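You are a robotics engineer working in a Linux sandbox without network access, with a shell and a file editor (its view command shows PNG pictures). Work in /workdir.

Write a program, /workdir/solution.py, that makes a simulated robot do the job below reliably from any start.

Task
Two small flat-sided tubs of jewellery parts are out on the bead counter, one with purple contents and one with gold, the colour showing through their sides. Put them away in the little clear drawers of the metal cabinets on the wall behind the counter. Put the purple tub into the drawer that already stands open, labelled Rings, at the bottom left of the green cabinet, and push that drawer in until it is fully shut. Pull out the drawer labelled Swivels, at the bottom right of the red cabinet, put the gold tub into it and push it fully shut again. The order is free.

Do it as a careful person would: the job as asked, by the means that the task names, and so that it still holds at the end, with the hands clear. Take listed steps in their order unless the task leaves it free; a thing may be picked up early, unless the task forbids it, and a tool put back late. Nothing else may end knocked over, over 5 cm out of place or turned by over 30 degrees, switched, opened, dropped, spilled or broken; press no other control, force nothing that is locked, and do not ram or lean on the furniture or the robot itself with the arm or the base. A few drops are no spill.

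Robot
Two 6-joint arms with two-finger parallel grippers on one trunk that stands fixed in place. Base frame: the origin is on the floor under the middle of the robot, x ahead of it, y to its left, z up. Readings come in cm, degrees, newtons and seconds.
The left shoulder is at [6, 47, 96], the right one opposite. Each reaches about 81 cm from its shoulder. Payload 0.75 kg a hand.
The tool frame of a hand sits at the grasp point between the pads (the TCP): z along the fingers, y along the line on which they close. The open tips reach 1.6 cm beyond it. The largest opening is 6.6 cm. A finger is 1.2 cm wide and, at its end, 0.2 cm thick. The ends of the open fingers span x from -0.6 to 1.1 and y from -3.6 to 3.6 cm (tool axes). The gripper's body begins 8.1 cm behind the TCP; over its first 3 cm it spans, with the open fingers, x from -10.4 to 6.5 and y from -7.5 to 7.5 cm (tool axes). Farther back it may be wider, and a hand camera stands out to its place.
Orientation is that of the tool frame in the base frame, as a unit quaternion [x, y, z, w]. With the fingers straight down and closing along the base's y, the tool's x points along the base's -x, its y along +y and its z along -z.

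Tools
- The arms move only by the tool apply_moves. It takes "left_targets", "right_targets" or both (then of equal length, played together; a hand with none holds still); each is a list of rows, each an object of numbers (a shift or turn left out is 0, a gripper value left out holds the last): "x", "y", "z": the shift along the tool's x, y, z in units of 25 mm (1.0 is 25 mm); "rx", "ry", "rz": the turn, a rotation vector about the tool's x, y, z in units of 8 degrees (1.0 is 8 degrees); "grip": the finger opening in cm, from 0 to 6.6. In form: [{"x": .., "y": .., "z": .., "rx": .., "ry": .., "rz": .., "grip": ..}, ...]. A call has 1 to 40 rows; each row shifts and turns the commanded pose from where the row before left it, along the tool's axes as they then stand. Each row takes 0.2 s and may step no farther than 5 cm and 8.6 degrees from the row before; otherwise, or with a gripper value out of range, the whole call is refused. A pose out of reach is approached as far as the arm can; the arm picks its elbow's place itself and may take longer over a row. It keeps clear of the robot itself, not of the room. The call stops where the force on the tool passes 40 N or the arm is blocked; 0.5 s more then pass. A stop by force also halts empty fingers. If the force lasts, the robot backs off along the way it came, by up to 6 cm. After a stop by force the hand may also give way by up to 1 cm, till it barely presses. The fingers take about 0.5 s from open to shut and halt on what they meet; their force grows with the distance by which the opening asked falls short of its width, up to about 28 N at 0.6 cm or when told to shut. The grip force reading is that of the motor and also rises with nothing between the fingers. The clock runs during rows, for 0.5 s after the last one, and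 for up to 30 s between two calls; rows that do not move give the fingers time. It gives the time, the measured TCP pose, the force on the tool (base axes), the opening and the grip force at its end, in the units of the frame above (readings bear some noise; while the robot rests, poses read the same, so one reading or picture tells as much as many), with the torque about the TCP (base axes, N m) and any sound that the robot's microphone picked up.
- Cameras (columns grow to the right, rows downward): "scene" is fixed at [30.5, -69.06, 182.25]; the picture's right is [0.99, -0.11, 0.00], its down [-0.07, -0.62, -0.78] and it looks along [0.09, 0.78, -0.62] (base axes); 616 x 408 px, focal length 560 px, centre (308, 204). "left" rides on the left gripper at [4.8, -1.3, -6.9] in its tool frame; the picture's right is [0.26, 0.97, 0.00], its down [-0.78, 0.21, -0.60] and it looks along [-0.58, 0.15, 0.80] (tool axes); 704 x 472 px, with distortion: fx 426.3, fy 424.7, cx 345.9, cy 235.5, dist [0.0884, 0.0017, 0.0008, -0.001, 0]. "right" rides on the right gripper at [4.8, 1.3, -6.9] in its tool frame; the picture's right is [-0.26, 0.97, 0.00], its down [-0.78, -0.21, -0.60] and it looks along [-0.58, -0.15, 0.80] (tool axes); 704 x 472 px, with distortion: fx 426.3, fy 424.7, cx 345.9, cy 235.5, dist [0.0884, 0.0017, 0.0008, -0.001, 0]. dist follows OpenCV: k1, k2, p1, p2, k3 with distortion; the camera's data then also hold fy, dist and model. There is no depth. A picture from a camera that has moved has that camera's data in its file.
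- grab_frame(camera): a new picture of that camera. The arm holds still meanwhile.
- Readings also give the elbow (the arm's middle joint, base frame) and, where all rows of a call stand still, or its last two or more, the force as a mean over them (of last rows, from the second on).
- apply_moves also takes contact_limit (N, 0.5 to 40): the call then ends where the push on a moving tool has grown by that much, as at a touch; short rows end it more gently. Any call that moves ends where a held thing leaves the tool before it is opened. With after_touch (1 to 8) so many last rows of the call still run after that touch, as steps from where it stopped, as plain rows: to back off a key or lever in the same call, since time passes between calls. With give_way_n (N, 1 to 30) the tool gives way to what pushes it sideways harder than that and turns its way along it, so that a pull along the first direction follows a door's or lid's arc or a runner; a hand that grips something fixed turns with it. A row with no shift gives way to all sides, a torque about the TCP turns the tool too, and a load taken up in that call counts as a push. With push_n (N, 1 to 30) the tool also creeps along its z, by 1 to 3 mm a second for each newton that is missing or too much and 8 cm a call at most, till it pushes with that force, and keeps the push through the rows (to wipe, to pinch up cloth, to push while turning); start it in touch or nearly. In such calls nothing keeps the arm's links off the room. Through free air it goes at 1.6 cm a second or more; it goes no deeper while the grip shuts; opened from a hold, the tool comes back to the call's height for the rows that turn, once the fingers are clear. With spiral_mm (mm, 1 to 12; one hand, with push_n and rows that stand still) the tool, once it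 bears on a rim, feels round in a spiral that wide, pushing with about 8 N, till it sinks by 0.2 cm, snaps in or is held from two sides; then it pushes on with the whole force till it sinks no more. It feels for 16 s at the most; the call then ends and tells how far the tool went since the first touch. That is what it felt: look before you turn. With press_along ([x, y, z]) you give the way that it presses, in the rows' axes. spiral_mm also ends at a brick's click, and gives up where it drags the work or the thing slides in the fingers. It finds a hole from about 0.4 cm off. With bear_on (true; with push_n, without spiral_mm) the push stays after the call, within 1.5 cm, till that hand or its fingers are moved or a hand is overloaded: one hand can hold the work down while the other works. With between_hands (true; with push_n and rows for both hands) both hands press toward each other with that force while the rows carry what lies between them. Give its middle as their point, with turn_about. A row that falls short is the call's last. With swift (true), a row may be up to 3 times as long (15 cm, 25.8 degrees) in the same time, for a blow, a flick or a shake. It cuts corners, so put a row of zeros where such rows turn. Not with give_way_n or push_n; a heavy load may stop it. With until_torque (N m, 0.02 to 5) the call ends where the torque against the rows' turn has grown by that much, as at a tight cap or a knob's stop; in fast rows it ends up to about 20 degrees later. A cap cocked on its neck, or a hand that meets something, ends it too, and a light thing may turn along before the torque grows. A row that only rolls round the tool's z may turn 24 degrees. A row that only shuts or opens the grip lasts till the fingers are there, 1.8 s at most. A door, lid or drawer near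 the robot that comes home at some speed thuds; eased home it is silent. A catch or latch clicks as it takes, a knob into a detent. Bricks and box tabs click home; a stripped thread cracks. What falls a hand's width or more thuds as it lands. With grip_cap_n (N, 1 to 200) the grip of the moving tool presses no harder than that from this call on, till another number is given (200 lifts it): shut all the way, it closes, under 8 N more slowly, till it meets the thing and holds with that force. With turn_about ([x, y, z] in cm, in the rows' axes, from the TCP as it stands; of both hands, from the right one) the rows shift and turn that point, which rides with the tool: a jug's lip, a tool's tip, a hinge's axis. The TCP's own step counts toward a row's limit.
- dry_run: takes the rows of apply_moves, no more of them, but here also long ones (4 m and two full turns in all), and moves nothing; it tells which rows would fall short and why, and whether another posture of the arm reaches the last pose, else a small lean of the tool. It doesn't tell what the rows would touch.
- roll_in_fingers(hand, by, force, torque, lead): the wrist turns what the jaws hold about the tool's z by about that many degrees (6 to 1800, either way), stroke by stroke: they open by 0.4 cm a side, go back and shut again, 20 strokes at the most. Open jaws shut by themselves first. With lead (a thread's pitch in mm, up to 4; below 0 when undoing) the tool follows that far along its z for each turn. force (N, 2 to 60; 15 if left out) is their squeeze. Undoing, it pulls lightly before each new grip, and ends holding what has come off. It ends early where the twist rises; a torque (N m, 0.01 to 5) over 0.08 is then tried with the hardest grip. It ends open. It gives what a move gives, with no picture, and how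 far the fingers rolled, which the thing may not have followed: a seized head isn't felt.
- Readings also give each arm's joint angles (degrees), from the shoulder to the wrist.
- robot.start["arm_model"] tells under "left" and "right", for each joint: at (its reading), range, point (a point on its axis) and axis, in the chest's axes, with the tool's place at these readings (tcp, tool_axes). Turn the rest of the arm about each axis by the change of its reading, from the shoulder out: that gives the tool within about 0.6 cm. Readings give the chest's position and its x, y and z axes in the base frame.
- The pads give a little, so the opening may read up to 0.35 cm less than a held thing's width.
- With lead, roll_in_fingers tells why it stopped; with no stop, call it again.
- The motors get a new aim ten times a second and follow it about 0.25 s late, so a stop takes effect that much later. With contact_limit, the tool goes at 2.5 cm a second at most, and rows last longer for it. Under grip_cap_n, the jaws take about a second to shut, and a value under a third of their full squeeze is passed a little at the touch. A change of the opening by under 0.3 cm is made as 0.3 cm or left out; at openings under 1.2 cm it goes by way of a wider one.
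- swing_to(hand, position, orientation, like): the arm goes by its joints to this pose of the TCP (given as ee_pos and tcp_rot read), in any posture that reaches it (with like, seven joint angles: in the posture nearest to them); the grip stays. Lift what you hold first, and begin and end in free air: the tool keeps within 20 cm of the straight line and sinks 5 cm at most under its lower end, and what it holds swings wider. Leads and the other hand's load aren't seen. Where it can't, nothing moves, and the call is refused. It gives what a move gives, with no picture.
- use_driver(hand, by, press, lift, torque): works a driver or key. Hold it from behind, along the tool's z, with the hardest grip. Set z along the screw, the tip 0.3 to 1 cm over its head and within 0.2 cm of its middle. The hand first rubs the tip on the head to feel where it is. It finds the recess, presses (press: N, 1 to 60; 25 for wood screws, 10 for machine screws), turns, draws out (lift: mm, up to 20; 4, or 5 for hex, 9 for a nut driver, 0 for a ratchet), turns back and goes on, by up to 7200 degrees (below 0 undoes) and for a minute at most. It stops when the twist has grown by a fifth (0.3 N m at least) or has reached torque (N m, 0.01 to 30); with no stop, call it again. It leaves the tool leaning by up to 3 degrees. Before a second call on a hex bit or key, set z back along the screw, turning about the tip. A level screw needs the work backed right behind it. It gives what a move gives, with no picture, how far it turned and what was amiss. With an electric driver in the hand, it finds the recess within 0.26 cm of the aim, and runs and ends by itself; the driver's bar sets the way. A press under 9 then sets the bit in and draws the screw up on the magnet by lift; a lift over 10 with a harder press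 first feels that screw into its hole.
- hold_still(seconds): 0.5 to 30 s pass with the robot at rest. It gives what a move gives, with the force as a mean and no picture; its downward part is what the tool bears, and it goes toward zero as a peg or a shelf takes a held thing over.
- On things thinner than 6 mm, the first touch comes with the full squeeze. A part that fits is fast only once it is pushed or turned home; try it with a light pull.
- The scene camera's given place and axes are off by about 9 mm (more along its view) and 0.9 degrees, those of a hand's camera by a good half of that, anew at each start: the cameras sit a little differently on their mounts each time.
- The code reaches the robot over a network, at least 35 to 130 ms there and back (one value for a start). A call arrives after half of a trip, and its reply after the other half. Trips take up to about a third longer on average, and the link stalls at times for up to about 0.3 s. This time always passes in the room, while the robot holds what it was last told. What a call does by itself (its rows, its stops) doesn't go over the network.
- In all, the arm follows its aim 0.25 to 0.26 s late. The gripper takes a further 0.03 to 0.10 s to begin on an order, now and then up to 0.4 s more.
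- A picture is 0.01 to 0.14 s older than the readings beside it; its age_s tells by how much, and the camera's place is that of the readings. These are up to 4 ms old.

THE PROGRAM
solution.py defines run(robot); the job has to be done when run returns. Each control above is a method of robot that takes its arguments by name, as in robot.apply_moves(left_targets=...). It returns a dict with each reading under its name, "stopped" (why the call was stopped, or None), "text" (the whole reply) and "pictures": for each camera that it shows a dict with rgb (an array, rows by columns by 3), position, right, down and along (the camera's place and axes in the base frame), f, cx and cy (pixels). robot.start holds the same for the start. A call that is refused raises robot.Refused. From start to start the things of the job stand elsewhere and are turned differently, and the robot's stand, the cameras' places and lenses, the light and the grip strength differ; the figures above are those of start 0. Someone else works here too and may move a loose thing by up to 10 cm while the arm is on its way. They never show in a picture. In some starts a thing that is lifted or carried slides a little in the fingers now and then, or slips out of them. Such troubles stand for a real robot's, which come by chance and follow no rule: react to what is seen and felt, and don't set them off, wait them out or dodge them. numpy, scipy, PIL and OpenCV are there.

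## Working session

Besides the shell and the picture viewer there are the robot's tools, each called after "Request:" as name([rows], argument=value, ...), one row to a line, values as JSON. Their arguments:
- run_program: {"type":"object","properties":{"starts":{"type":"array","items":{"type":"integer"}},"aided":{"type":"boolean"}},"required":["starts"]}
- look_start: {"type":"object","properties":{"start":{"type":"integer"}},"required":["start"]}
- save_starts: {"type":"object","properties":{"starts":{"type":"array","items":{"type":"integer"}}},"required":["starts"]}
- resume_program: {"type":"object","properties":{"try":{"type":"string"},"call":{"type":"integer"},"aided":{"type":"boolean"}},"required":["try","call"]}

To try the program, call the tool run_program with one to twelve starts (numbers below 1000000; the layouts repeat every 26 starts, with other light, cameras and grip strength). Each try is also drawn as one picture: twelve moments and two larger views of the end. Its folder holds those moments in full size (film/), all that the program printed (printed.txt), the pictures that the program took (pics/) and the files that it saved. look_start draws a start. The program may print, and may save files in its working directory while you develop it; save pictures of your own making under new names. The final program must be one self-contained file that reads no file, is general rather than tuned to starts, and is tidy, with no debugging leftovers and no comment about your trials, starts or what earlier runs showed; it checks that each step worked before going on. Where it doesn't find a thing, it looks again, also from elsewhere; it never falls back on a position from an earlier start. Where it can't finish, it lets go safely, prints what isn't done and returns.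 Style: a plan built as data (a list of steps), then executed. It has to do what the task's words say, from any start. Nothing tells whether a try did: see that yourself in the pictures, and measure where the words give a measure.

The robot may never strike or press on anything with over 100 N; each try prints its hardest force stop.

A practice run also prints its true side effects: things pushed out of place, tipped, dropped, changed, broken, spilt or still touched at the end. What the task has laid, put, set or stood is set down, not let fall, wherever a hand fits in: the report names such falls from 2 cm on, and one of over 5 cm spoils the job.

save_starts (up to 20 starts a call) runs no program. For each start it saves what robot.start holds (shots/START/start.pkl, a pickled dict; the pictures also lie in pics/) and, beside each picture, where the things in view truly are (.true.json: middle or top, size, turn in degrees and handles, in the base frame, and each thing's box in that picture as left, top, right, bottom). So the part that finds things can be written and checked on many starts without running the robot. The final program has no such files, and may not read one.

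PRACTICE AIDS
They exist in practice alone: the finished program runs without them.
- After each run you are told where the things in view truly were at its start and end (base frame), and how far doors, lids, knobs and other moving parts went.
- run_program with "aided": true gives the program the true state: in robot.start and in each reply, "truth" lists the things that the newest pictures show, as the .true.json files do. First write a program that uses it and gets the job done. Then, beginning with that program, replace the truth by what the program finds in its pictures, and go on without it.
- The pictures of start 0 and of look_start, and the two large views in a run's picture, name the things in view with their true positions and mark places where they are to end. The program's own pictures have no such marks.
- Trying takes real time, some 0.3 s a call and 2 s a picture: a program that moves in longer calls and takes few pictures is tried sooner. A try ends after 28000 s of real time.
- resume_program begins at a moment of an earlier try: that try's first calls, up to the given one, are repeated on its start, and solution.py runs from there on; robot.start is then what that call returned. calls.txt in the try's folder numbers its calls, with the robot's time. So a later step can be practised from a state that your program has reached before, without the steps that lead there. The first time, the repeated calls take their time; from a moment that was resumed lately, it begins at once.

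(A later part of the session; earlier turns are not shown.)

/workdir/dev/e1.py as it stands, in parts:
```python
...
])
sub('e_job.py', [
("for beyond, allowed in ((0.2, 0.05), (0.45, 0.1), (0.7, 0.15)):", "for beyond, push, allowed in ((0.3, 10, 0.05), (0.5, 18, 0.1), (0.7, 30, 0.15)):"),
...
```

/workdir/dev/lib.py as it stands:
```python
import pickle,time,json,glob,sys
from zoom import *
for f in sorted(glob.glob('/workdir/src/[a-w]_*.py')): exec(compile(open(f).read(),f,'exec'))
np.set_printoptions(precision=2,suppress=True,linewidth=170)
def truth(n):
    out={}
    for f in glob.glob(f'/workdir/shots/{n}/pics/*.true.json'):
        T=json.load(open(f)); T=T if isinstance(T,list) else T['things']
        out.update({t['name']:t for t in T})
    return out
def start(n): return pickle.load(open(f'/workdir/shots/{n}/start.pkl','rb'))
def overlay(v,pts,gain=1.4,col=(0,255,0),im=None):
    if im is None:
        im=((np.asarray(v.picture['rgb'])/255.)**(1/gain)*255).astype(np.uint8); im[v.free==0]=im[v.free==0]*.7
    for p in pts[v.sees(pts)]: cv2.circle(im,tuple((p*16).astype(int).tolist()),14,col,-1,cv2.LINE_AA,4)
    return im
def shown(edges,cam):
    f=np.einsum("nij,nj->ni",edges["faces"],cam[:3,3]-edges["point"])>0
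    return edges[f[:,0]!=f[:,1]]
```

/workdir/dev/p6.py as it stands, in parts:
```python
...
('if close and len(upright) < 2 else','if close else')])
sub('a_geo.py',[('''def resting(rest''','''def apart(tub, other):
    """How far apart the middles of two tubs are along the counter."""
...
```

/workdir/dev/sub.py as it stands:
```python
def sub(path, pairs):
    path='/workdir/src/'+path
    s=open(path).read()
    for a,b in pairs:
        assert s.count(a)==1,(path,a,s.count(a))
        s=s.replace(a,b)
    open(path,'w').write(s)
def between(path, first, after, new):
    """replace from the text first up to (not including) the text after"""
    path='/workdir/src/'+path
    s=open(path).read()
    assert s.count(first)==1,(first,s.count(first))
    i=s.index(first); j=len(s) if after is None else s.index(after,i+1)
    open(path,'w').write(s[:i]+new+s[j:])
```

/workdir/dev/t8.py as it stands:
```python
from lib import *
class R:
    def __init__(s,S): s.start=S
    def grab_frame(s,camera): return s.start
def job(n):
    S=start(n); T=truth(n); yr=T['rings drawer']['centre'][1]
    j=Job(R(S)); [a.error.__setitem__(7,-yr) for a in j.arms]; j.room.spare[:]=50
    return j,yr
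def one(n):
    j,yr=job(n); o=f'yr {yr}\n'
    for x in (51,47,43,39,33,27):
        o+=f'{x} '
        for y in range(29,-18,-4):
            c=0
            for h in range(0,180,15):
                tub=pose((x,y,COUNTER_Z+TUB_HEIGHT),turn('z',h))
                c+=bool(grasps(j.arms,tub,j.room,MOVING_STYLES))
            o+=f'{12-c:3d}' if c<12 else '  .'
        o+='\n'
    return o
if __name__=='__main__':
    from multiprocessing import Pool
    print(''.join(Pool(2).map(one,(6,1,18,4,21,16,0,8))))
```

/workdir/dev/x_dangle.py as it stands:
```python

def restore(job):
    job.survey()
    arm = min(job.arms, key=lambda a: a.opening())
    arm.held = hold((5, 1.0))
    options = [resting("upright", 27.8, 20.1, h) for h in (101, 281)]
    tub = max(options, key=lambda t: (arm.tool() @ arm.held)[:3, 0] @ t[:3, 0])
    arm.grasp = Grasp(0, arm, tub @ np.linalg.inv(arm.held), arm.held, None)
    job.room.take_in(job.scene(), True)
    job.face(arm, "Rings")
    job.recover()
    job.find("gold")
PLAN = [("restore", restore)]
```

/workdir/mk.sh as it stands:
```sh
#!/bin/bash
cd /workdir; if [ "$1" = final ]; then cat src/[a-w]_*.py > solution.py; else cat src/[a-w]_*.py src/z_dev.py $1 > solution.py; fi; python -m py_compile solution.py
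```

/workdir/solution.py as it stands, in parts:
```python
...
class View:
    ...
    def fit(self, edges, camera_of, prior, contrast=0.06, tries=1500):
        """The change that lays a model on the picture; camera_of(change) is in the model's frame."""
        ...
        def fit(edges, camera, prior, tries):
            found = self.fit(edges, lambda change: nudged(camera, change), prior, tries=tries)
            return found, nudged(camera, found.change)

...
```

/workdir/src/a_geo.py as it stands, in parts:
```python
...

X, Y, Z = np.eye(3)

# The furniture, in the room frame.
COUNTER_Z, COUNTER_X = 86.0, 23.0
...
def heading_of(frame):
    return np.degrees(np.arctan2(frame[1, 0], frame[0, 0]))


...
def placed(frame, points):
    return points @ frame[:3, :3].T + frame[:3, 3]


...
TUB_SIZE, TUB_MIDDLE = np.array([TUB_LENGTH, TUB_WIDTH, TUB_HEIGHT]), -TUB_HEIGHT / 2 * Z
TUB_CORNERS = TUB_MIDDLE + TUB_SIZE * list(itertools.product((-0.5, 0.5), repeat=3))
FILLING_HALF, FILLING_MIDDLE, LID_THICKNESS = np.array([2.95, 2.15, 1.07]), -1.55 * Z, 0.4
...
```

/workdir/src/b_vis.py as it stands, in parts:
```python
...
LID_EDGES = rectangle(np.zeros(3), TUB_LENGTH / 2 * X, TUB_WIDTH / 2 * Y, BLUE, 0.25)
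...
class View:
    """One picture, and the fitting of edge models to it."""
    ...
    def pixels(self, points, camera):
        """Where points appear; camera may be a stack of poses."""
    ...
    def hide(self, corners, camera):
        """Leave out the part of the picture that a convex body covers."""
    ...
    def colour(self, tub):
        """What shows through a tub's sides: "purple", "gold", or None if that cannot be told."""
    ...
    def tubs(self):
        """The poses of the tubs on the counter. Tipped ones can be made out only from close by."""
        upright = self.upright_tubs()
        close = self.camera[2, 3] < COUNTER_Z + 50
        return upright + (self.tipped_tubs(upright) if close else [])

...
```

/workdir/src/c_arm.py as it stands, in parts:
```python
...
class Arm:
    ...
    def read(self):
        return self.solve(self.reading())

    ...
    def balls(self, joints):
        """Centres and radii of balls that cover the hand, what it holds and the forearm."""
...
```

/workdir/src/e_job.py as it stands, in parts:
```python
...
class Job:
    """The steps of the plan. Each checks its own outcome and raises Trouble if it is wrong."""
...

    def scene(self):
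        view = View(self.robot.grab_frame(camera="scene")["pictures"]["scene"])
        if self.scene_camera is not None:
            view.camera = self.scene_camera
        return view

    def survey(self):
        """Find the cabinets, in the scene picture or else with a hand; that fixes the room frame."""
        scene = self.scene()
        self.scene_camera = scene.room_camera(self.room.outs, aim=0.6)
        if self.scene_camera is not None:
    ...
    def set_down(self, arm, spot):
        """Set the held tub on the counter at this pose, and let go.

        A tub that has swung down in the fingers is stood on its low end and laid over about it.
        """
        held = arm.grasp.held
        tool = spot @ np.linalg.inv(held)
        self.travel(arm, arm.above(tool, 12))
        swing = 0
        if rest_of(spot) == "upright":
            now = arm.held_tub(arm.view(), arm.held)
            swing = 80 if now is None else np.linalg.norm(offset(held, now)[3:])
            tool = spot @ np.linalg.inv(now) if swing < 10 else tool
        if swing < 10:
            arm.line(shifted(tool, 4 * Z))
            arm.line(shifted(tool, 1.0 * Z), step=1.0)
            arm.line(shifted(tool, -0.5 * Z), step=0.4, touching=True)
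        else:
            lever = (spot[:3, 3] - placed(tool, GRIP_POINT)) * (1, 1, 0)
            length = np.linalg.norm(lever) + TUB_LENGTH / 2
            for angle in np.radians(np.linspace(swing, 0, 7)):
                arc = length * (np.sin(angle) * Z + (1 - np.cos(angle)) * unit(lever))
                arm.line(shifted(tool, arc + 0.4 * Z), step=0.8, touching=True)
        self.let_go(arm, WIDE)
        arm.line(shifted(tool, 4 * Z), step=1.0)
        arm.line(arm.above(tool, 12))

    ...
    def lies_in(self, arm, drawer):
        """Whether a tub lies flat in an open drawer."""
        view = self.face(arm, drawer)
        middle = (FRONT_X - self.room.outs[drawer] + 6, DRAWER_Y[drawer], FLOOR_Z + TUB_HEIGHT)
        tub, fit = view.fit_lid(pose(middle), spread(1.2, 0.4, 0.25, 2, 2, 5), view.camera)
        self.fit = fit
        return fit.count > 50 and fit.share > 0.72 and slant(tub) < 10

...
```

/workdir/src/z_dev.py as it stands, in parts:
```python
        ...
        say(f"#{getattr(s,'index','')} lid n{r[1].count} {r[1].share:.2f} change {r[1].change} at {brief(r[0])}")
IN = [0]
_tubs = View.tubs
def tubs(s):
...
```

Request:
resume_program(try="015_start33", call=17, aided=true)

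```text
start 33: the program ran to its end; ended at 131 s after 24 calls; force stops 0; side effects: none; picture: runs/025_start33/film.png
truly, at the start (base frame, cm): rings tub middle [29.3, -17.9, 87.4], turned 151.0 degrees; rings drawer middle [61.4, -22.8, 100.4], slid to 11.5 (shut 0.0, open 11.5); swivels drawer middle [72.9, -8.8, 100.4], slid to 0.0 (shut 0.0, open 11.5); swivels tub middle [27.8, -2.7, 87.4], turned -169.0 degrees; kettle lid middle [41.1, -53.5, 107.5], turned to -0.0 degrees (shut 0.0, open 82.0); spare jar cap middle [38.0, 51.0, 94.1], turned -90.0 degrees; kettle middle [41.0, -56.3, 97.4], turned -90.0 degrees; glass gravel jar cap middle [38.0, 63.0, 94.1], turned -90.0 degrees; spare jar middle [38.0, 51.0, 90.2], turned -90.0 degrees; kettle switch middle [31.3, -58.7, 89.8], turned to 0.0 degrees (shut 0.0, open 14.0); sequin bowl middle [38.0, 38.4, 88.8], turned 0.0 degrees; kettle base middle [41.0, -53.2, 87.1], turned -90.0 degrees; glass gravel jar middle [38.0, 63.0, 90.2], turned -90.0 degrees; measuring jug middle [51.5, 65.0, 93.2], turned 0.0 degrees; bead jar cap middle [38.0, 75.0, 94.1], turned -90.0 degrees; sequin spoon middle [36.0, 24.4, 86.7], turned 0.0 degrees
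truly, at the end (base frame, cm): rings tub middle [29.3, -17.9, 87.4], turned 151.0 degrees; rings drawer middle [61.4, -22.8, 100.4], slid to 11.5 (shut 0.0, open 11.5); swivels drawer middle [72.9, -8.8, 100.4], slid to 0.0 (shut 0.0, open 11.5); swivels tub middle [28.3, -3.4, 87.4], turned -170.0 degrees; spare jar cap middle [38.0, 51.0, 94.1], turned -90.0 degrees; glass gravel jar cap middle [38.0, 63.0, 94.1], turned -90.0 degrees; spare jar middle [38.0, 51.0, 90.2], turned -90.0 degrees; sequin bowl middle [38.0, 38.4, 88.8], turned 0.0 degrees; glass gravel jar middle [38.0, 63.0, 90.2], turned -90.0 degrees; portion cup middle [36.0, 5.4, 89.3], turned 0.0 degrees; tabs tub middle [70.1, -8.8, 113.5], turned -89.0 degrees; snow tub middle [70.1, -22.8, 113.5], turned -90.0 degrees; bugles tub middle [70.1, -8.8, 120.1], turned -92.0 degrees; cones tub middle [70.1, -8.8, 106.9], turned -89.0 degrees; measuring jug middle [51.5, 65.0, 93.2], turned 0.0 degrees; bead jar cap middle [38.0, 75.0, 94.1], turned -90.0 degrees
truly, parts that move: rings drawer slides from 0 (shut) to 115 (open) mm: 115 at the start, 115 to 115 on the way, 115 at the end; swivels drawer slides from 0 (shut) to 115 (open) mm: 0 at the start, 0 to 0 on the way, 0 at the end; kettle lid turns from 0 (shut) to 82 (open) degrees: -0 at the start, -0 to -0 on the way, -0 at the end; kettle switch turns from 0 (shut) to 14 (open) degrees: 0 at the start, 0 to 0 on the way, 0 at the end; snow drawer slides from 0 (shut) to 115 (open) mm: -0 at the start, -0 to -0 on the way, -0 at the end; wax drawer slides from 0 (shut) to 115 (open) mm: 0 at the start, 0 to 0 on the way, 0 at the end; crowns drawer slides from 0 (shut) to 115 (open) mm: 0 at the start, 0 to 0 on the way, 0 at the end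; suns drawer slides from 0 (shut) to 115 (open) mm: 0 at the start, 0 to 0 on the way, 0 at the end
Both tubs are put away and both drawers are shut.
```

View /workdir/pics/m.png

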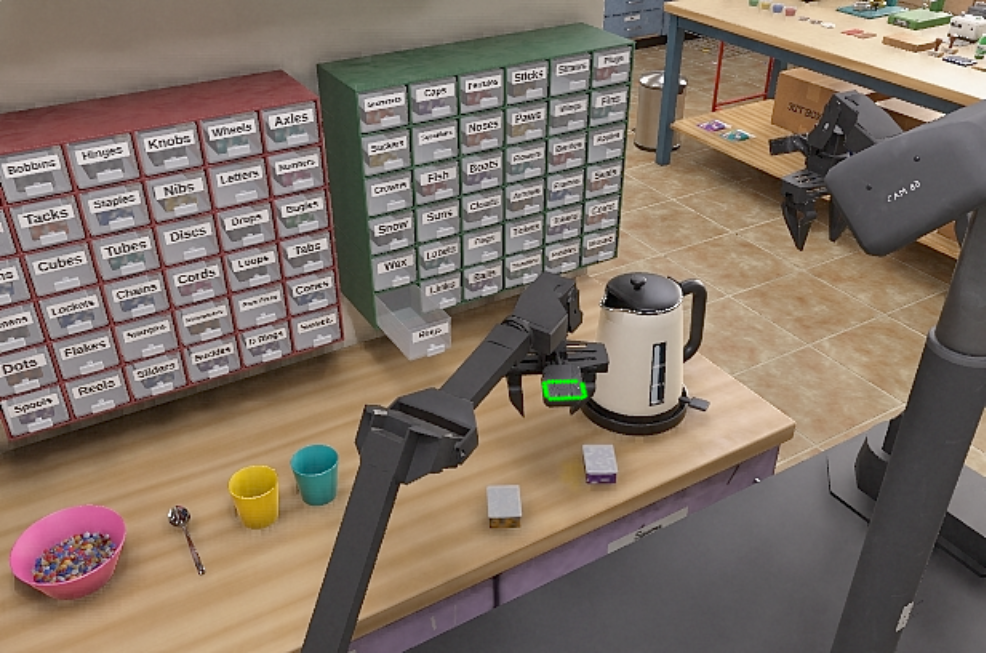

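```bash
cd /workdir && cut -c1-190 runs/025_start33/dev.txt; cd dev; python - <<'EOF'
from sub import *
sub('e_job.py', [
("""    def scene(self):
        view = View(self.robot.grab_frame(camera="scene")["pictures"]["scene"])
        if self.scene_camera is not None:
            view.camera = self.scene_camera
        return view
""", """    def scene(self):
        \"\"\"A new picture of the scene camera, without the hands and forearms.\"\"\"
        view = View(self.robot.grab_frame(camera="scene")["pictures"]["scene"])
        if self.scene_camera is not None:
            view.camera = self.scene_camera
        for arm in self.arms:
            for centre, radius in zip(*arm.balls(arm.read())):
                view.hide(centre + 0.85 * radius * np.array([X, Y, Z, -X, -Y, -Z]), view.camera)
        return view
""")])
EOF
cat > t22.py <<'EOF'
from t8 import *
def one(n):
    S=start(n); T=truth(n); yr=T['rings drawer']['centre'][1]
    j=Job(R(S)); j.survey_by_hand=lambda: 1/0
    try: j.survey()
    except ZeroDivisionError: return f'{n} SURVEY FAILED'
    v=j.scene(); a=[(t[:2,3].round(1).tolist(),v.colour(t)) for t in v.tubs()]
    w=View(S['pictures']['scene']); w.camera=j.scene_camera; b=[w.colour(t) for t in w.tubs()]
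    if n in (0,5,9,13): cv2.imwrite(f'/workdir/pics/h{n}.png',overlay(v,np.zeros((0,2)),1.0)[...,::-1]//(1+2*(v.free[...,None]==0)).astype(np.uint8))
    return f"{n} err {j.arms[0].error[7]+yr:.1f} masked {[c for p,c in a]} plain {b}"
if __name__=='__main__':
    from multiprocessing import Pool
    print('\n'.join(Pool(2).map(one,range(26),1)))
    ims=[cv2.imread(f'/workdir/pics/h{n}.png') for n in (0,5,9,13)]
    cv2.imwrite('/workdir/pics/m.png',np.vstack([np.hstack(ims[:2]),np.hstack(ims[2:])]))
EOF
OMP_NUM_THREADS=1 python t22.py
```

```text
 > survey
     TRUE rings tub [29.3  4.9 87.4] yaw 151.0 tilt 0
     TRUE rings drawer 11.5
     TRUE swivels drawer 0.0
     TRUE swivels tub [27.8 17.8 96.3] yaw -169.0 tilt 70
    TRUE swivels tub [28.  17.9 96.9] yaw -169.0 tilt 69
 #0 scene tubs [29.06  4.53 88.88] h61 s0 upright purple
    TRUE swivels tub [ 52.7   0.3 111.7] yaw 95.0 tilt 37
 #1 t88 locate Rings 11.5 n453 0.78 corr [-0.23  0.48  0.39 -5.39 -2.12  4.44]
 > recover
  > set_down right
      TRUE swivels tub [27.9 21.  98.6] yaw -169.0 tilt 97
   #2 held n56 0.60 change [ -0.46  -0.11  -0.92   0.03 -32.46   0.68] op 4.6
   touch miss [ 0.01 -0.35  0.08 -0.06 -0.12  0.47] F [10.3, 19.9, 1.7] tip [28.3  17.83 93.15] tub [28.61 16.15 94.19] h101 s0 low 91.53
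   touch miss [-0.41  0.43  0.03  0.33  0.73  0.48] F [-9.4, -18.2, -4.8] tip [28.51 18.19 92.85] tub [28.81 16.52 93.9 ] h101 s1 low 91.20
   touch miss [ 0.03  0.26 -0.01  0.24  0.    0.79] F [-9.3, -17.7, -3.3] tip [27.86 19.41 92.27] tub [28.16 17.74 93.32] h100 s0 low 90.66
   touch miss [-0.09  0.41 -0.48 -0.04  0.07  0.79] F [-7.8, -16.5, 1.7] tip [27.8  20.14 91.89] tub [28.1  18.47 92.93] h100 s0 low 90.28
   touch miss [ 0.12 -0.03 -1.12 -1.07  0.34  0.21] F [-7.1, -13.2, 6.0] tip [27.47 21.28 91.51] tub [27.79 19.59 92.52] h101 s1 low 89.80
   touch miss [-0.23  0.2  -0.82 -0.03  1.06  0.46] F [-6.8, -9.1, 5.0] tip [27.76 21.44 90.05] tub [28.05 19.76 91.1 ] h101 s1 low 88.40
   touch miss [-0.18 -0.3  -1.27 -1.07  0.53  1.03] F [-2.3, -2.9, 8.6] tip [27.68 22.1  89.28] tub [27.96 20.41 90.29] h100 s1 low 87.56
 > find gold
     TRUE swivels tub [28.3 19.4 87.4] yaw -170.0 tilt 180
  #3 scene tubs
  #4 right tubs [29.61  4.33 88.15] h59 s0 upright None [29.03 18.65 86.03] h-81 s180 upside down gold
0 err 0.4 masked ['gold', 'purple'] plain ['gold', 'purple']
1 err -0.3 masked ['gold', 'purple'] plain ['gold', 'purple']
2 err -0.6 masked ['gold', 'purple'] plain ['gold', 'purple']
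3 err -0.2 masked ['purple', 'gold'] plain ['purple', 'gold']
4 err -1.1 masked ['gold', 'purple'] plain ['gold', 'purple']
5 err -0.5 masked [None, None] plain [None, None]
6 err 0.1 masked [None, None] plain [None, None]
7 err -0.4 masked ['gold', None] plain ['gold', None]
8 err 0.0 masked ['gold', 'purple'] plain ['gold', 'purple']
9 err -0.5 masked ['purple', 'gold'] plain ['purple', 'gold']
10 err 1.5 masked ['purple', None] plain ['purple', None]
11 err 0.3 masked ['gold', 'purple'] plain ['gold', 'purple']
12 err -0.9 masked ['gold', 'purple'] plain ['gold', 'purple']
13 err -0.2 masked ['gold', 'purple'] plain ['gold', 'purple']
14 err -0.0 masked ['gold', 'purple', None] plain ['gold']
15 err -1.5 masked ['gold', 'purple'] plain ['gold', 'purple']
16 err 0.6 masked ['gold', 'purple'] plain ['gold', 'purple']
17 err -0.9 masked [None, 'gold'] plain [None, 'gold']
18 err -0.1 masked [None, 'gold'] plain [None, 'gold']
19 err 1.2 masked ['gold', 'purple'] plain ['gold', 'purple']
20 err -0.8 masked ['gold', 'purple'] plain ['gold', 'purple']
21 err 0.7 masked ['purple', 'gold'] plain ['purple', 'gold']
22 err 0.6 masked ['gold', 'purple'] plain ['gold', 'purple']
23 err -0.8 masked [None, None] plain [None, None]
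24 err -0.1 masked ['gold', 'purple'] plain ['gold', 'purple']
25 err 0.4 masked ['gold', 'purple'] plain ['gold', 'purple']
```

View /workdir/pics/m.png

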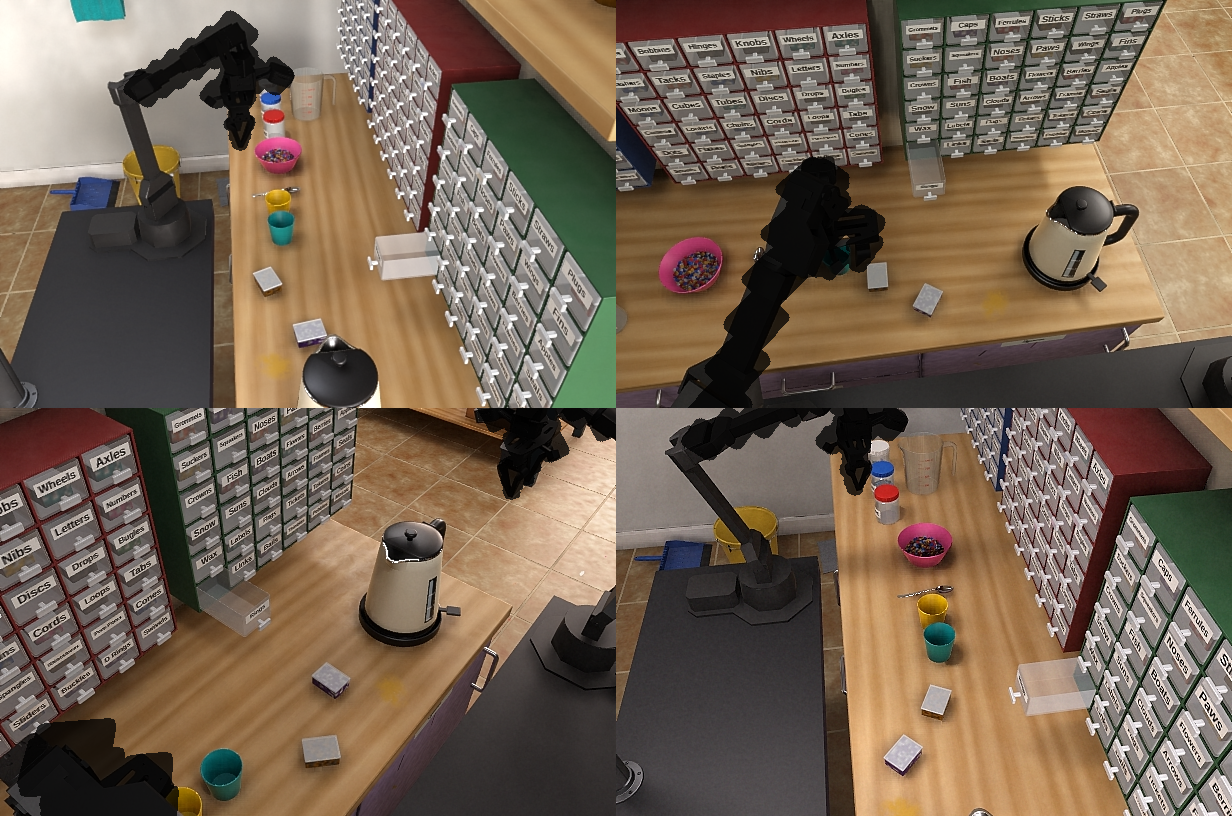

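```bash
cd /workdir && sed -i 's/arm.held = hold((5, 1.0))/say("tool", brief(arm.tool())); arm.held = hold((max(0, 180 - slant(arm.tool())), -1.0))/' dev/x_dangle.py && ./mk.sh dev/x_dangle.py; cd dev; python - <<'EOF'
from t8 import *
S=start(14); j=Job(R(S)); j.survey(); v=j.scene(); ts=v.tubs()
o=None
for t in ts: print(t[:3,3], heading_of(t), v.colour(t)); o=overlay(v,v.pixels(placed(t,LID_EDGES['point'][::3]),v.camera),1.0,im=o)
cv2.imwrite('/workdir/pics/m.png',cv2.resize(o[...,::-1],None,fx=1.5,fy=1.5))
EOF
```

```text
[40.    7.25 88.62] 7.005068639647961 gold
[33.64 -0.95 88.83] 132.31201212244608 purple
[57.28  2.76 88.44] 5.719637507413315 None
```

Request:
resume_program(try="015_start33", call=17, aided=true)

```text
start 33: the program ran to its end; ended at 119 s after 21 calls; force stops 0; side effects: none; picture: runs/026_start33/film.png
truly, at the start (base frame, cm): rings tub middle [29.3, -17.9, 87.4], turned 151.0 degrees; rings drawer middle [61.4, -22.8, 100.4], slid to 11.5 (shut 0.0, open 11.5); swivels drawer middle [72.9, -8.8, 100.4], slid to 0.0 (shut 0.0, open 11.5); swivels tub middle [27.8, -2.7, 87.4], turned -169.0 degrees; kettle lid middle [41.1, -53.5, 107.5], turned to -0.0 degrees (shut 0.0, open 82.0); spare jar cap middle [38.0, 51.0, 94.1], turned -90.0 degrees; kettle middle [41.0, -56.3, 97.4], turned -90.0 degrees; glass gravel jar cap middle [38.0, 63.0, 94.1], turned -90.0 degrees; spare jar middle [38.0, 51.0, 90.2], turned -90.0 degrees; kettle switch middle [31.3, -58.7, 89.8], turned to 0.0 degrees (shut 0.0, open 14.0); sequin bowl middle [38.0, 38.4, 88.8], turned 0.0 degrees; kettle base middle [41.0, -53.2, 87.1], turned -90.0 degrees; glass gravel jar middle [38.0, 63.0, 90.2], turned -90.0 degrees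; measuring jug middle [51.5, 65.0, 93.2], turned 0.0 degrees; bead jar cap middle [38.0, 75.0, 94.1], turned -90.0 degrees; sequin spoon middle [36.0, 24.4, 86.7], turned 0.0 degrees
truly, at the end (base frame, cm): rings tub middle [29.3, -17.9, 87.4], turned 151.0 degrees; rings drawer middle [61.4, -22.8, 100.4], slid to 11.5 (shut 0.0, open 11.5); swivels drawer middle [72.9, -8.8, 100.4], slid to 0.0 (shut 0.0, open 11.5); swivels tub middle [29.7, -5.7, 87.4], turned -170.0 degrees; portion cup middle [36.0, 5.4, 89.3], turned 0.0 degrees; spare jar cap middle [38.0, 51.0, 94.1], turned -90.0 degrees; portion cup middle [36.0, 14.4, 89.3], turned 0.0 degrees; glass gravel jar cap middle [38.0, 63.0, 94.1], turned -90.0 degrees; spare jar middle [38.0, 51.0, 90.2], turned -90.0 degrees; sequin bowl middle [38.0, 38.4, 88.8], turned 0.0 degrees; glass gravel jar middle [38.0, 63.0, 90.2], turned -90.0 degrees; sequin spoon middle [36.0, 24.4, 86.7], turned 0.0 degrees; measuring jug middle [51.5, 65.0, 93.2], turned 0.0 degrees; bead jar cap middle [38.0, 75.0, 94.1], turned -90.0 degrees; bead jar middle [38.0, 75.0, 90.2], turned -90.0 degrees; tiles tub middle [70.1, 46.2, 113.5], turned -91.0 degrees
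truly, parts that move: rings drawer slides from 0 (shut) to 115 (open) mm: 115 at the start, 115 to 115 on the way, 115 at the end; swivels drawer slides from 0 (shut) to 115 (open) mm: 0 at the start, 0 to 0 on the way, 0 at the end; kettle lid turns from 0 (shut) to 82 (open) degrees: -0 at the start, -0 to -0 on the way, -0 at the end; kettle switch turns from 0 (shut) to 14 (open) degrees: 0 at the start, 0 to 0 on the way, 0 at the end; snow drawer slides from 0 (shut) to 115 (open) mm: -0 at the start, -0 to -0 on the way, -0 at the end; crowns drawer slides from 0 (shut) to 115 (open) mm: 0 at the start, 0 to 0 on the way, 0 at the end; wax drawer slides from 0 (shut) to 115 (open) mm: 0 at the start, 0 to 0 on the way, 0 at the end; suns drawer slides from 0 (shut) to 115 (open) mm: 0 at the start, 0 to 0 on the way, 0 at the end
Both tubs are put away and both drawers are shut.
```

```bash
cd /workdir && cut -c1-190 runs/026_start33/dev.txt
```

```text
 > survey
     TRUE rings tub [29.3  4.9 87.4] yaw 151.0 tilt 0
     TRUE rings drawer 11.5
     TRUE swivels drawer 0.0
     TRUE swivels tub [27.8 17.8 96.3] yaw -169.0 tilt 70
 tool [ 27.95  17.19 100.95] h94 s140
    TRUE swivels tub [28.  17.9 96.9] yaw -169.0 tilt 69
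 #0 scene tubs [29.06  4.53 88.88] h61 s0 upright purple
    TRUE swivels tub [ 52.6   0.2 111.6] yaw 95.0 tilt 39
 #1 t88 locate Rings 11.48 n467 0.74 corr [-0.24  0.55  0.41 -5.4  -2.08  4.29]
 > recover
  > set_down right
      TRUE swivels tub [28.9 18.7 98.4] yaw -169.0 tilt 61
   #2 held n59 0.72 change [ -1.08   0.17   1.8   -4.86 -20.44  -1.17] op 4.6
   touch miss [-0.01 -0.77 -2.34 -2.63  0.1   1.32] F [0.7, 0.8, 24.1] tip [28.25 18.82 92.05] tub [27.83 21.22 93.45] h100 s3 low 90.64
   touch miss [-0.08 -0.84 -2.61 -2.6   0.54  1.29] F [-4.0, -2.2, 24.7] tip [28.35 18.8  92.01] tub [27.91 21.19 93.41] h100 s3 low 90.59
   touch miss [-0.12 -0.83 -2.85 -2.58  1.53  0.67] F [1.6, 5.1, 30.1] tip [28.41 18.69 91.94] tub [27.93 21.09 93.33] h100 s3 low 90.47
   touch miss [-0.19 -0.98 -3.18 -3.6   1.23  1.12] F [-0.5, 0.8, 28.2] tip [28.5  18.79 91.97] tub [28.04 21.17 93.4 ] h100 s4 low 90.50
   touch miss [-0.27 -1.01 -3.43 -3.58  1.41  1.09] F [-0.3, 0.8, 32.7] tip [28.59 18.78 91.9 ] tub [28.13 21.15 93.33] h100 s4 low 90.42
   touch miss [-0.32 -1.   -3.7  -3.86  1.73  1.29] F [-7.9, -5.6, 31.6] tip [28.65 18.74 91.85] tub [28.19 21.11 93.28] h100 s4 low 90.35
   touch miss [-0.39 -0.98 -3.93 -4.01  1.86  1.33] F [-7.3, -5.7, 35.3] tip [28.73 18.71 91.76] tub [28.26 21.08 93.2 ] h100 s4 low 90.26
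 > find gold
     TRUE swivels tub [29.7 17.1 87.4] yaw -170.0 tilt 0
  #3 scene tubs [29.06  4.54 88.86] h61 s0 upright purple [29.62 16.8  88.64] h102 s0 upright gold
```

View /workdir/pics/m.png

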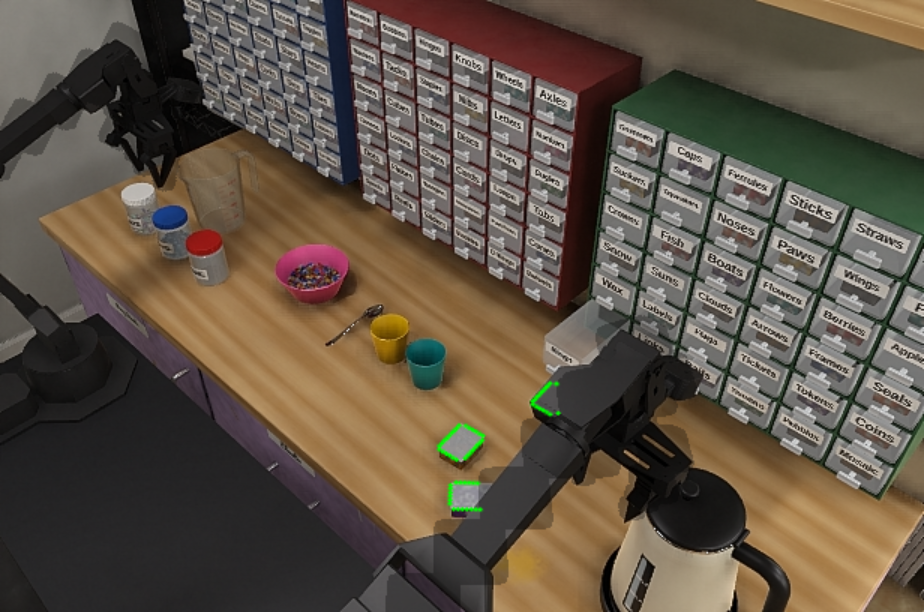

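```bash
cd /workdir/dev && python - <<'EOF'
from sub import *
sub('e_job.py', [
("view.hide(centre + 0.85 * radius * np.array([X, Y, Z, -X, -Y, -Z]), view.camera)", "view.hide(centre + 0.8 * radius * CUBE, view.camera)"),
("np.linspace(swing, 0, 7)", "np.linspace(min(3 * swing, 80), 0, 7)"),
("        self.fit = fit\n", ""),
])
sub('a_geo.py', [
("X, Y, Z = np.eye(3)\n", "X, Y, Z = np.eye(3)\nCUBE = np.array(list(itertools.product((-1, 1), repeat=3)))\n"),
("TUB_CORNERS = TUB_MIDDLE + TUB_SIZE * list(itertools.product((-0.5, 0.5), repeat=3))", "TUB_CORNERS = TUB_MIDDLE + TUB_SIZE / 2 * CUBE"),
])
s=open('/workdir/src/c_arm.py').read(); assert s.count("        self.fit = fit\n")==2
open('/workdir/src/c_arm.py','w').write(s.replace("        self.fit = fit\n",""))
s=open('/workdir/src/z_dev.py').read()
s=s.replace("s.fit.","FIT[0].").replace('IN = [0]\n','IN = [0]; FIT = [None]\nwrap(View, "fit", lambda s, r, b, *a, **k: FIT.__setitem__(0, r))\n')
open('/workdir/src/z_dev.py','w').write(s)
EOF
OMP_NUM_THREADS=1 python t22.py | awk '{print}' | grep -v "masked \['gold', 'purple'\] plain \['gold', 'purple'\]"; cd ..; ./mk.sh final; awk 'length>100{print FILENAME": "FNR": "length}' src/[a-w]_*.py; python -m pyflakes solution.py 2>&1 | head; python - <<'EOF'
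import re,ast
s=open('/workdir/solution.py').read()
t=ast.parse(s)
names=set()
for n in ast.walk(t):
    if isinstance(n,(ast.FunctionDef,ast.ClassDef)): names.add(n.name)
    if isinstance(n,ast.Name) and isinstance(n.ctx,ast.Store): names.add(n.id)
    if isinstance(n,ast.arg): names.add(n.arg)
    if isinstance(n,ast.Attribute) and isinstance(n.ctx,ast.Store): names.add(n.attr)
print([n for n in names if len(re.findall(r'\b'+n+r'\b',s))<2])
EOF
```

```text
3 err -0.2 masked ['purple', 'gold'] plain ['purple', 'gold']
5 err -0.5 masked [None, None] plain [None, None]
6 err 0.1 masked [None, None] plain [None, None]
7 err -0.4 masked ['gold', None] plain ['gold', None]
8 err 0.0 masked ['gold'] plain ['gold', 'purple']
9 err -0.5 masked ['purple', 'gold'] plain ['purple', 'gold']
10 err 1.5 masked ['purple', None] plain ['purple', None]
14 err -0.0 masked ['gold'] plain ['gold']
17 err -0.9 masked [None, 'gold'] plain [None, 'gold']
18 err -0.1 masked [None, 'gold'] plain [None, 'gold']
20 err -0.8 masked ['purple', None] plain ['gold', 'purple']
21 err 0.7 masked ['purple', 'gold'] plain ['purple', 'gold']
23 err -0.8 masked [None, None] plain [None, None]
src/b_vis.py: 64: 101
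src/b_vis.py: 70: 105
src/b_vis.py: 93: 101
src/b_vis.py: 182: 101
src/b_vis.py: 269: 104
src/b_vis.py: 286: 106
src/b_vis.py: 290: 102
src/b_vis.py: 295: 101
src/b_vis.py: 327: 105
src/b_vis.py: 399: 102
src/b_vis.py: 460: 105
src/b_vis.py: 465: 101
src/b_vis.py: 470: 112
src/b_vis.py: 488: 103
src/b_vis.py: 489: 103
src/c_arm.py: 8: 103
src/c_arm.py: 213: 113
src/d_room.py: 78: 102
src/d_room.py: 89: 105
src/d_room.py: 99: 109
src/d_room.py: 102: 111
src/d_room.py: 125: 102
src/d_room.py: 135: 101
src/d_room.py: 178: 113
src/d_room.py: 197: 102
src/d_room.py: 198: 105
src/d_room.py: 207: 108
src/d_room.py: 231: 108
src/e_job.py: 26: 101
src/e_job.py: 73: 101
src/e_job.py: 105: 104
src/e_job.py: 145: 101
src/e_job.py: 156: 106
src/e_job.py: 188: 107
src/e_job.py: 201: 101
src/e_job.py: 320: 103
src/e_job.py: 346: 118
python3.13: No module named pyflakes
['heading_of']
```

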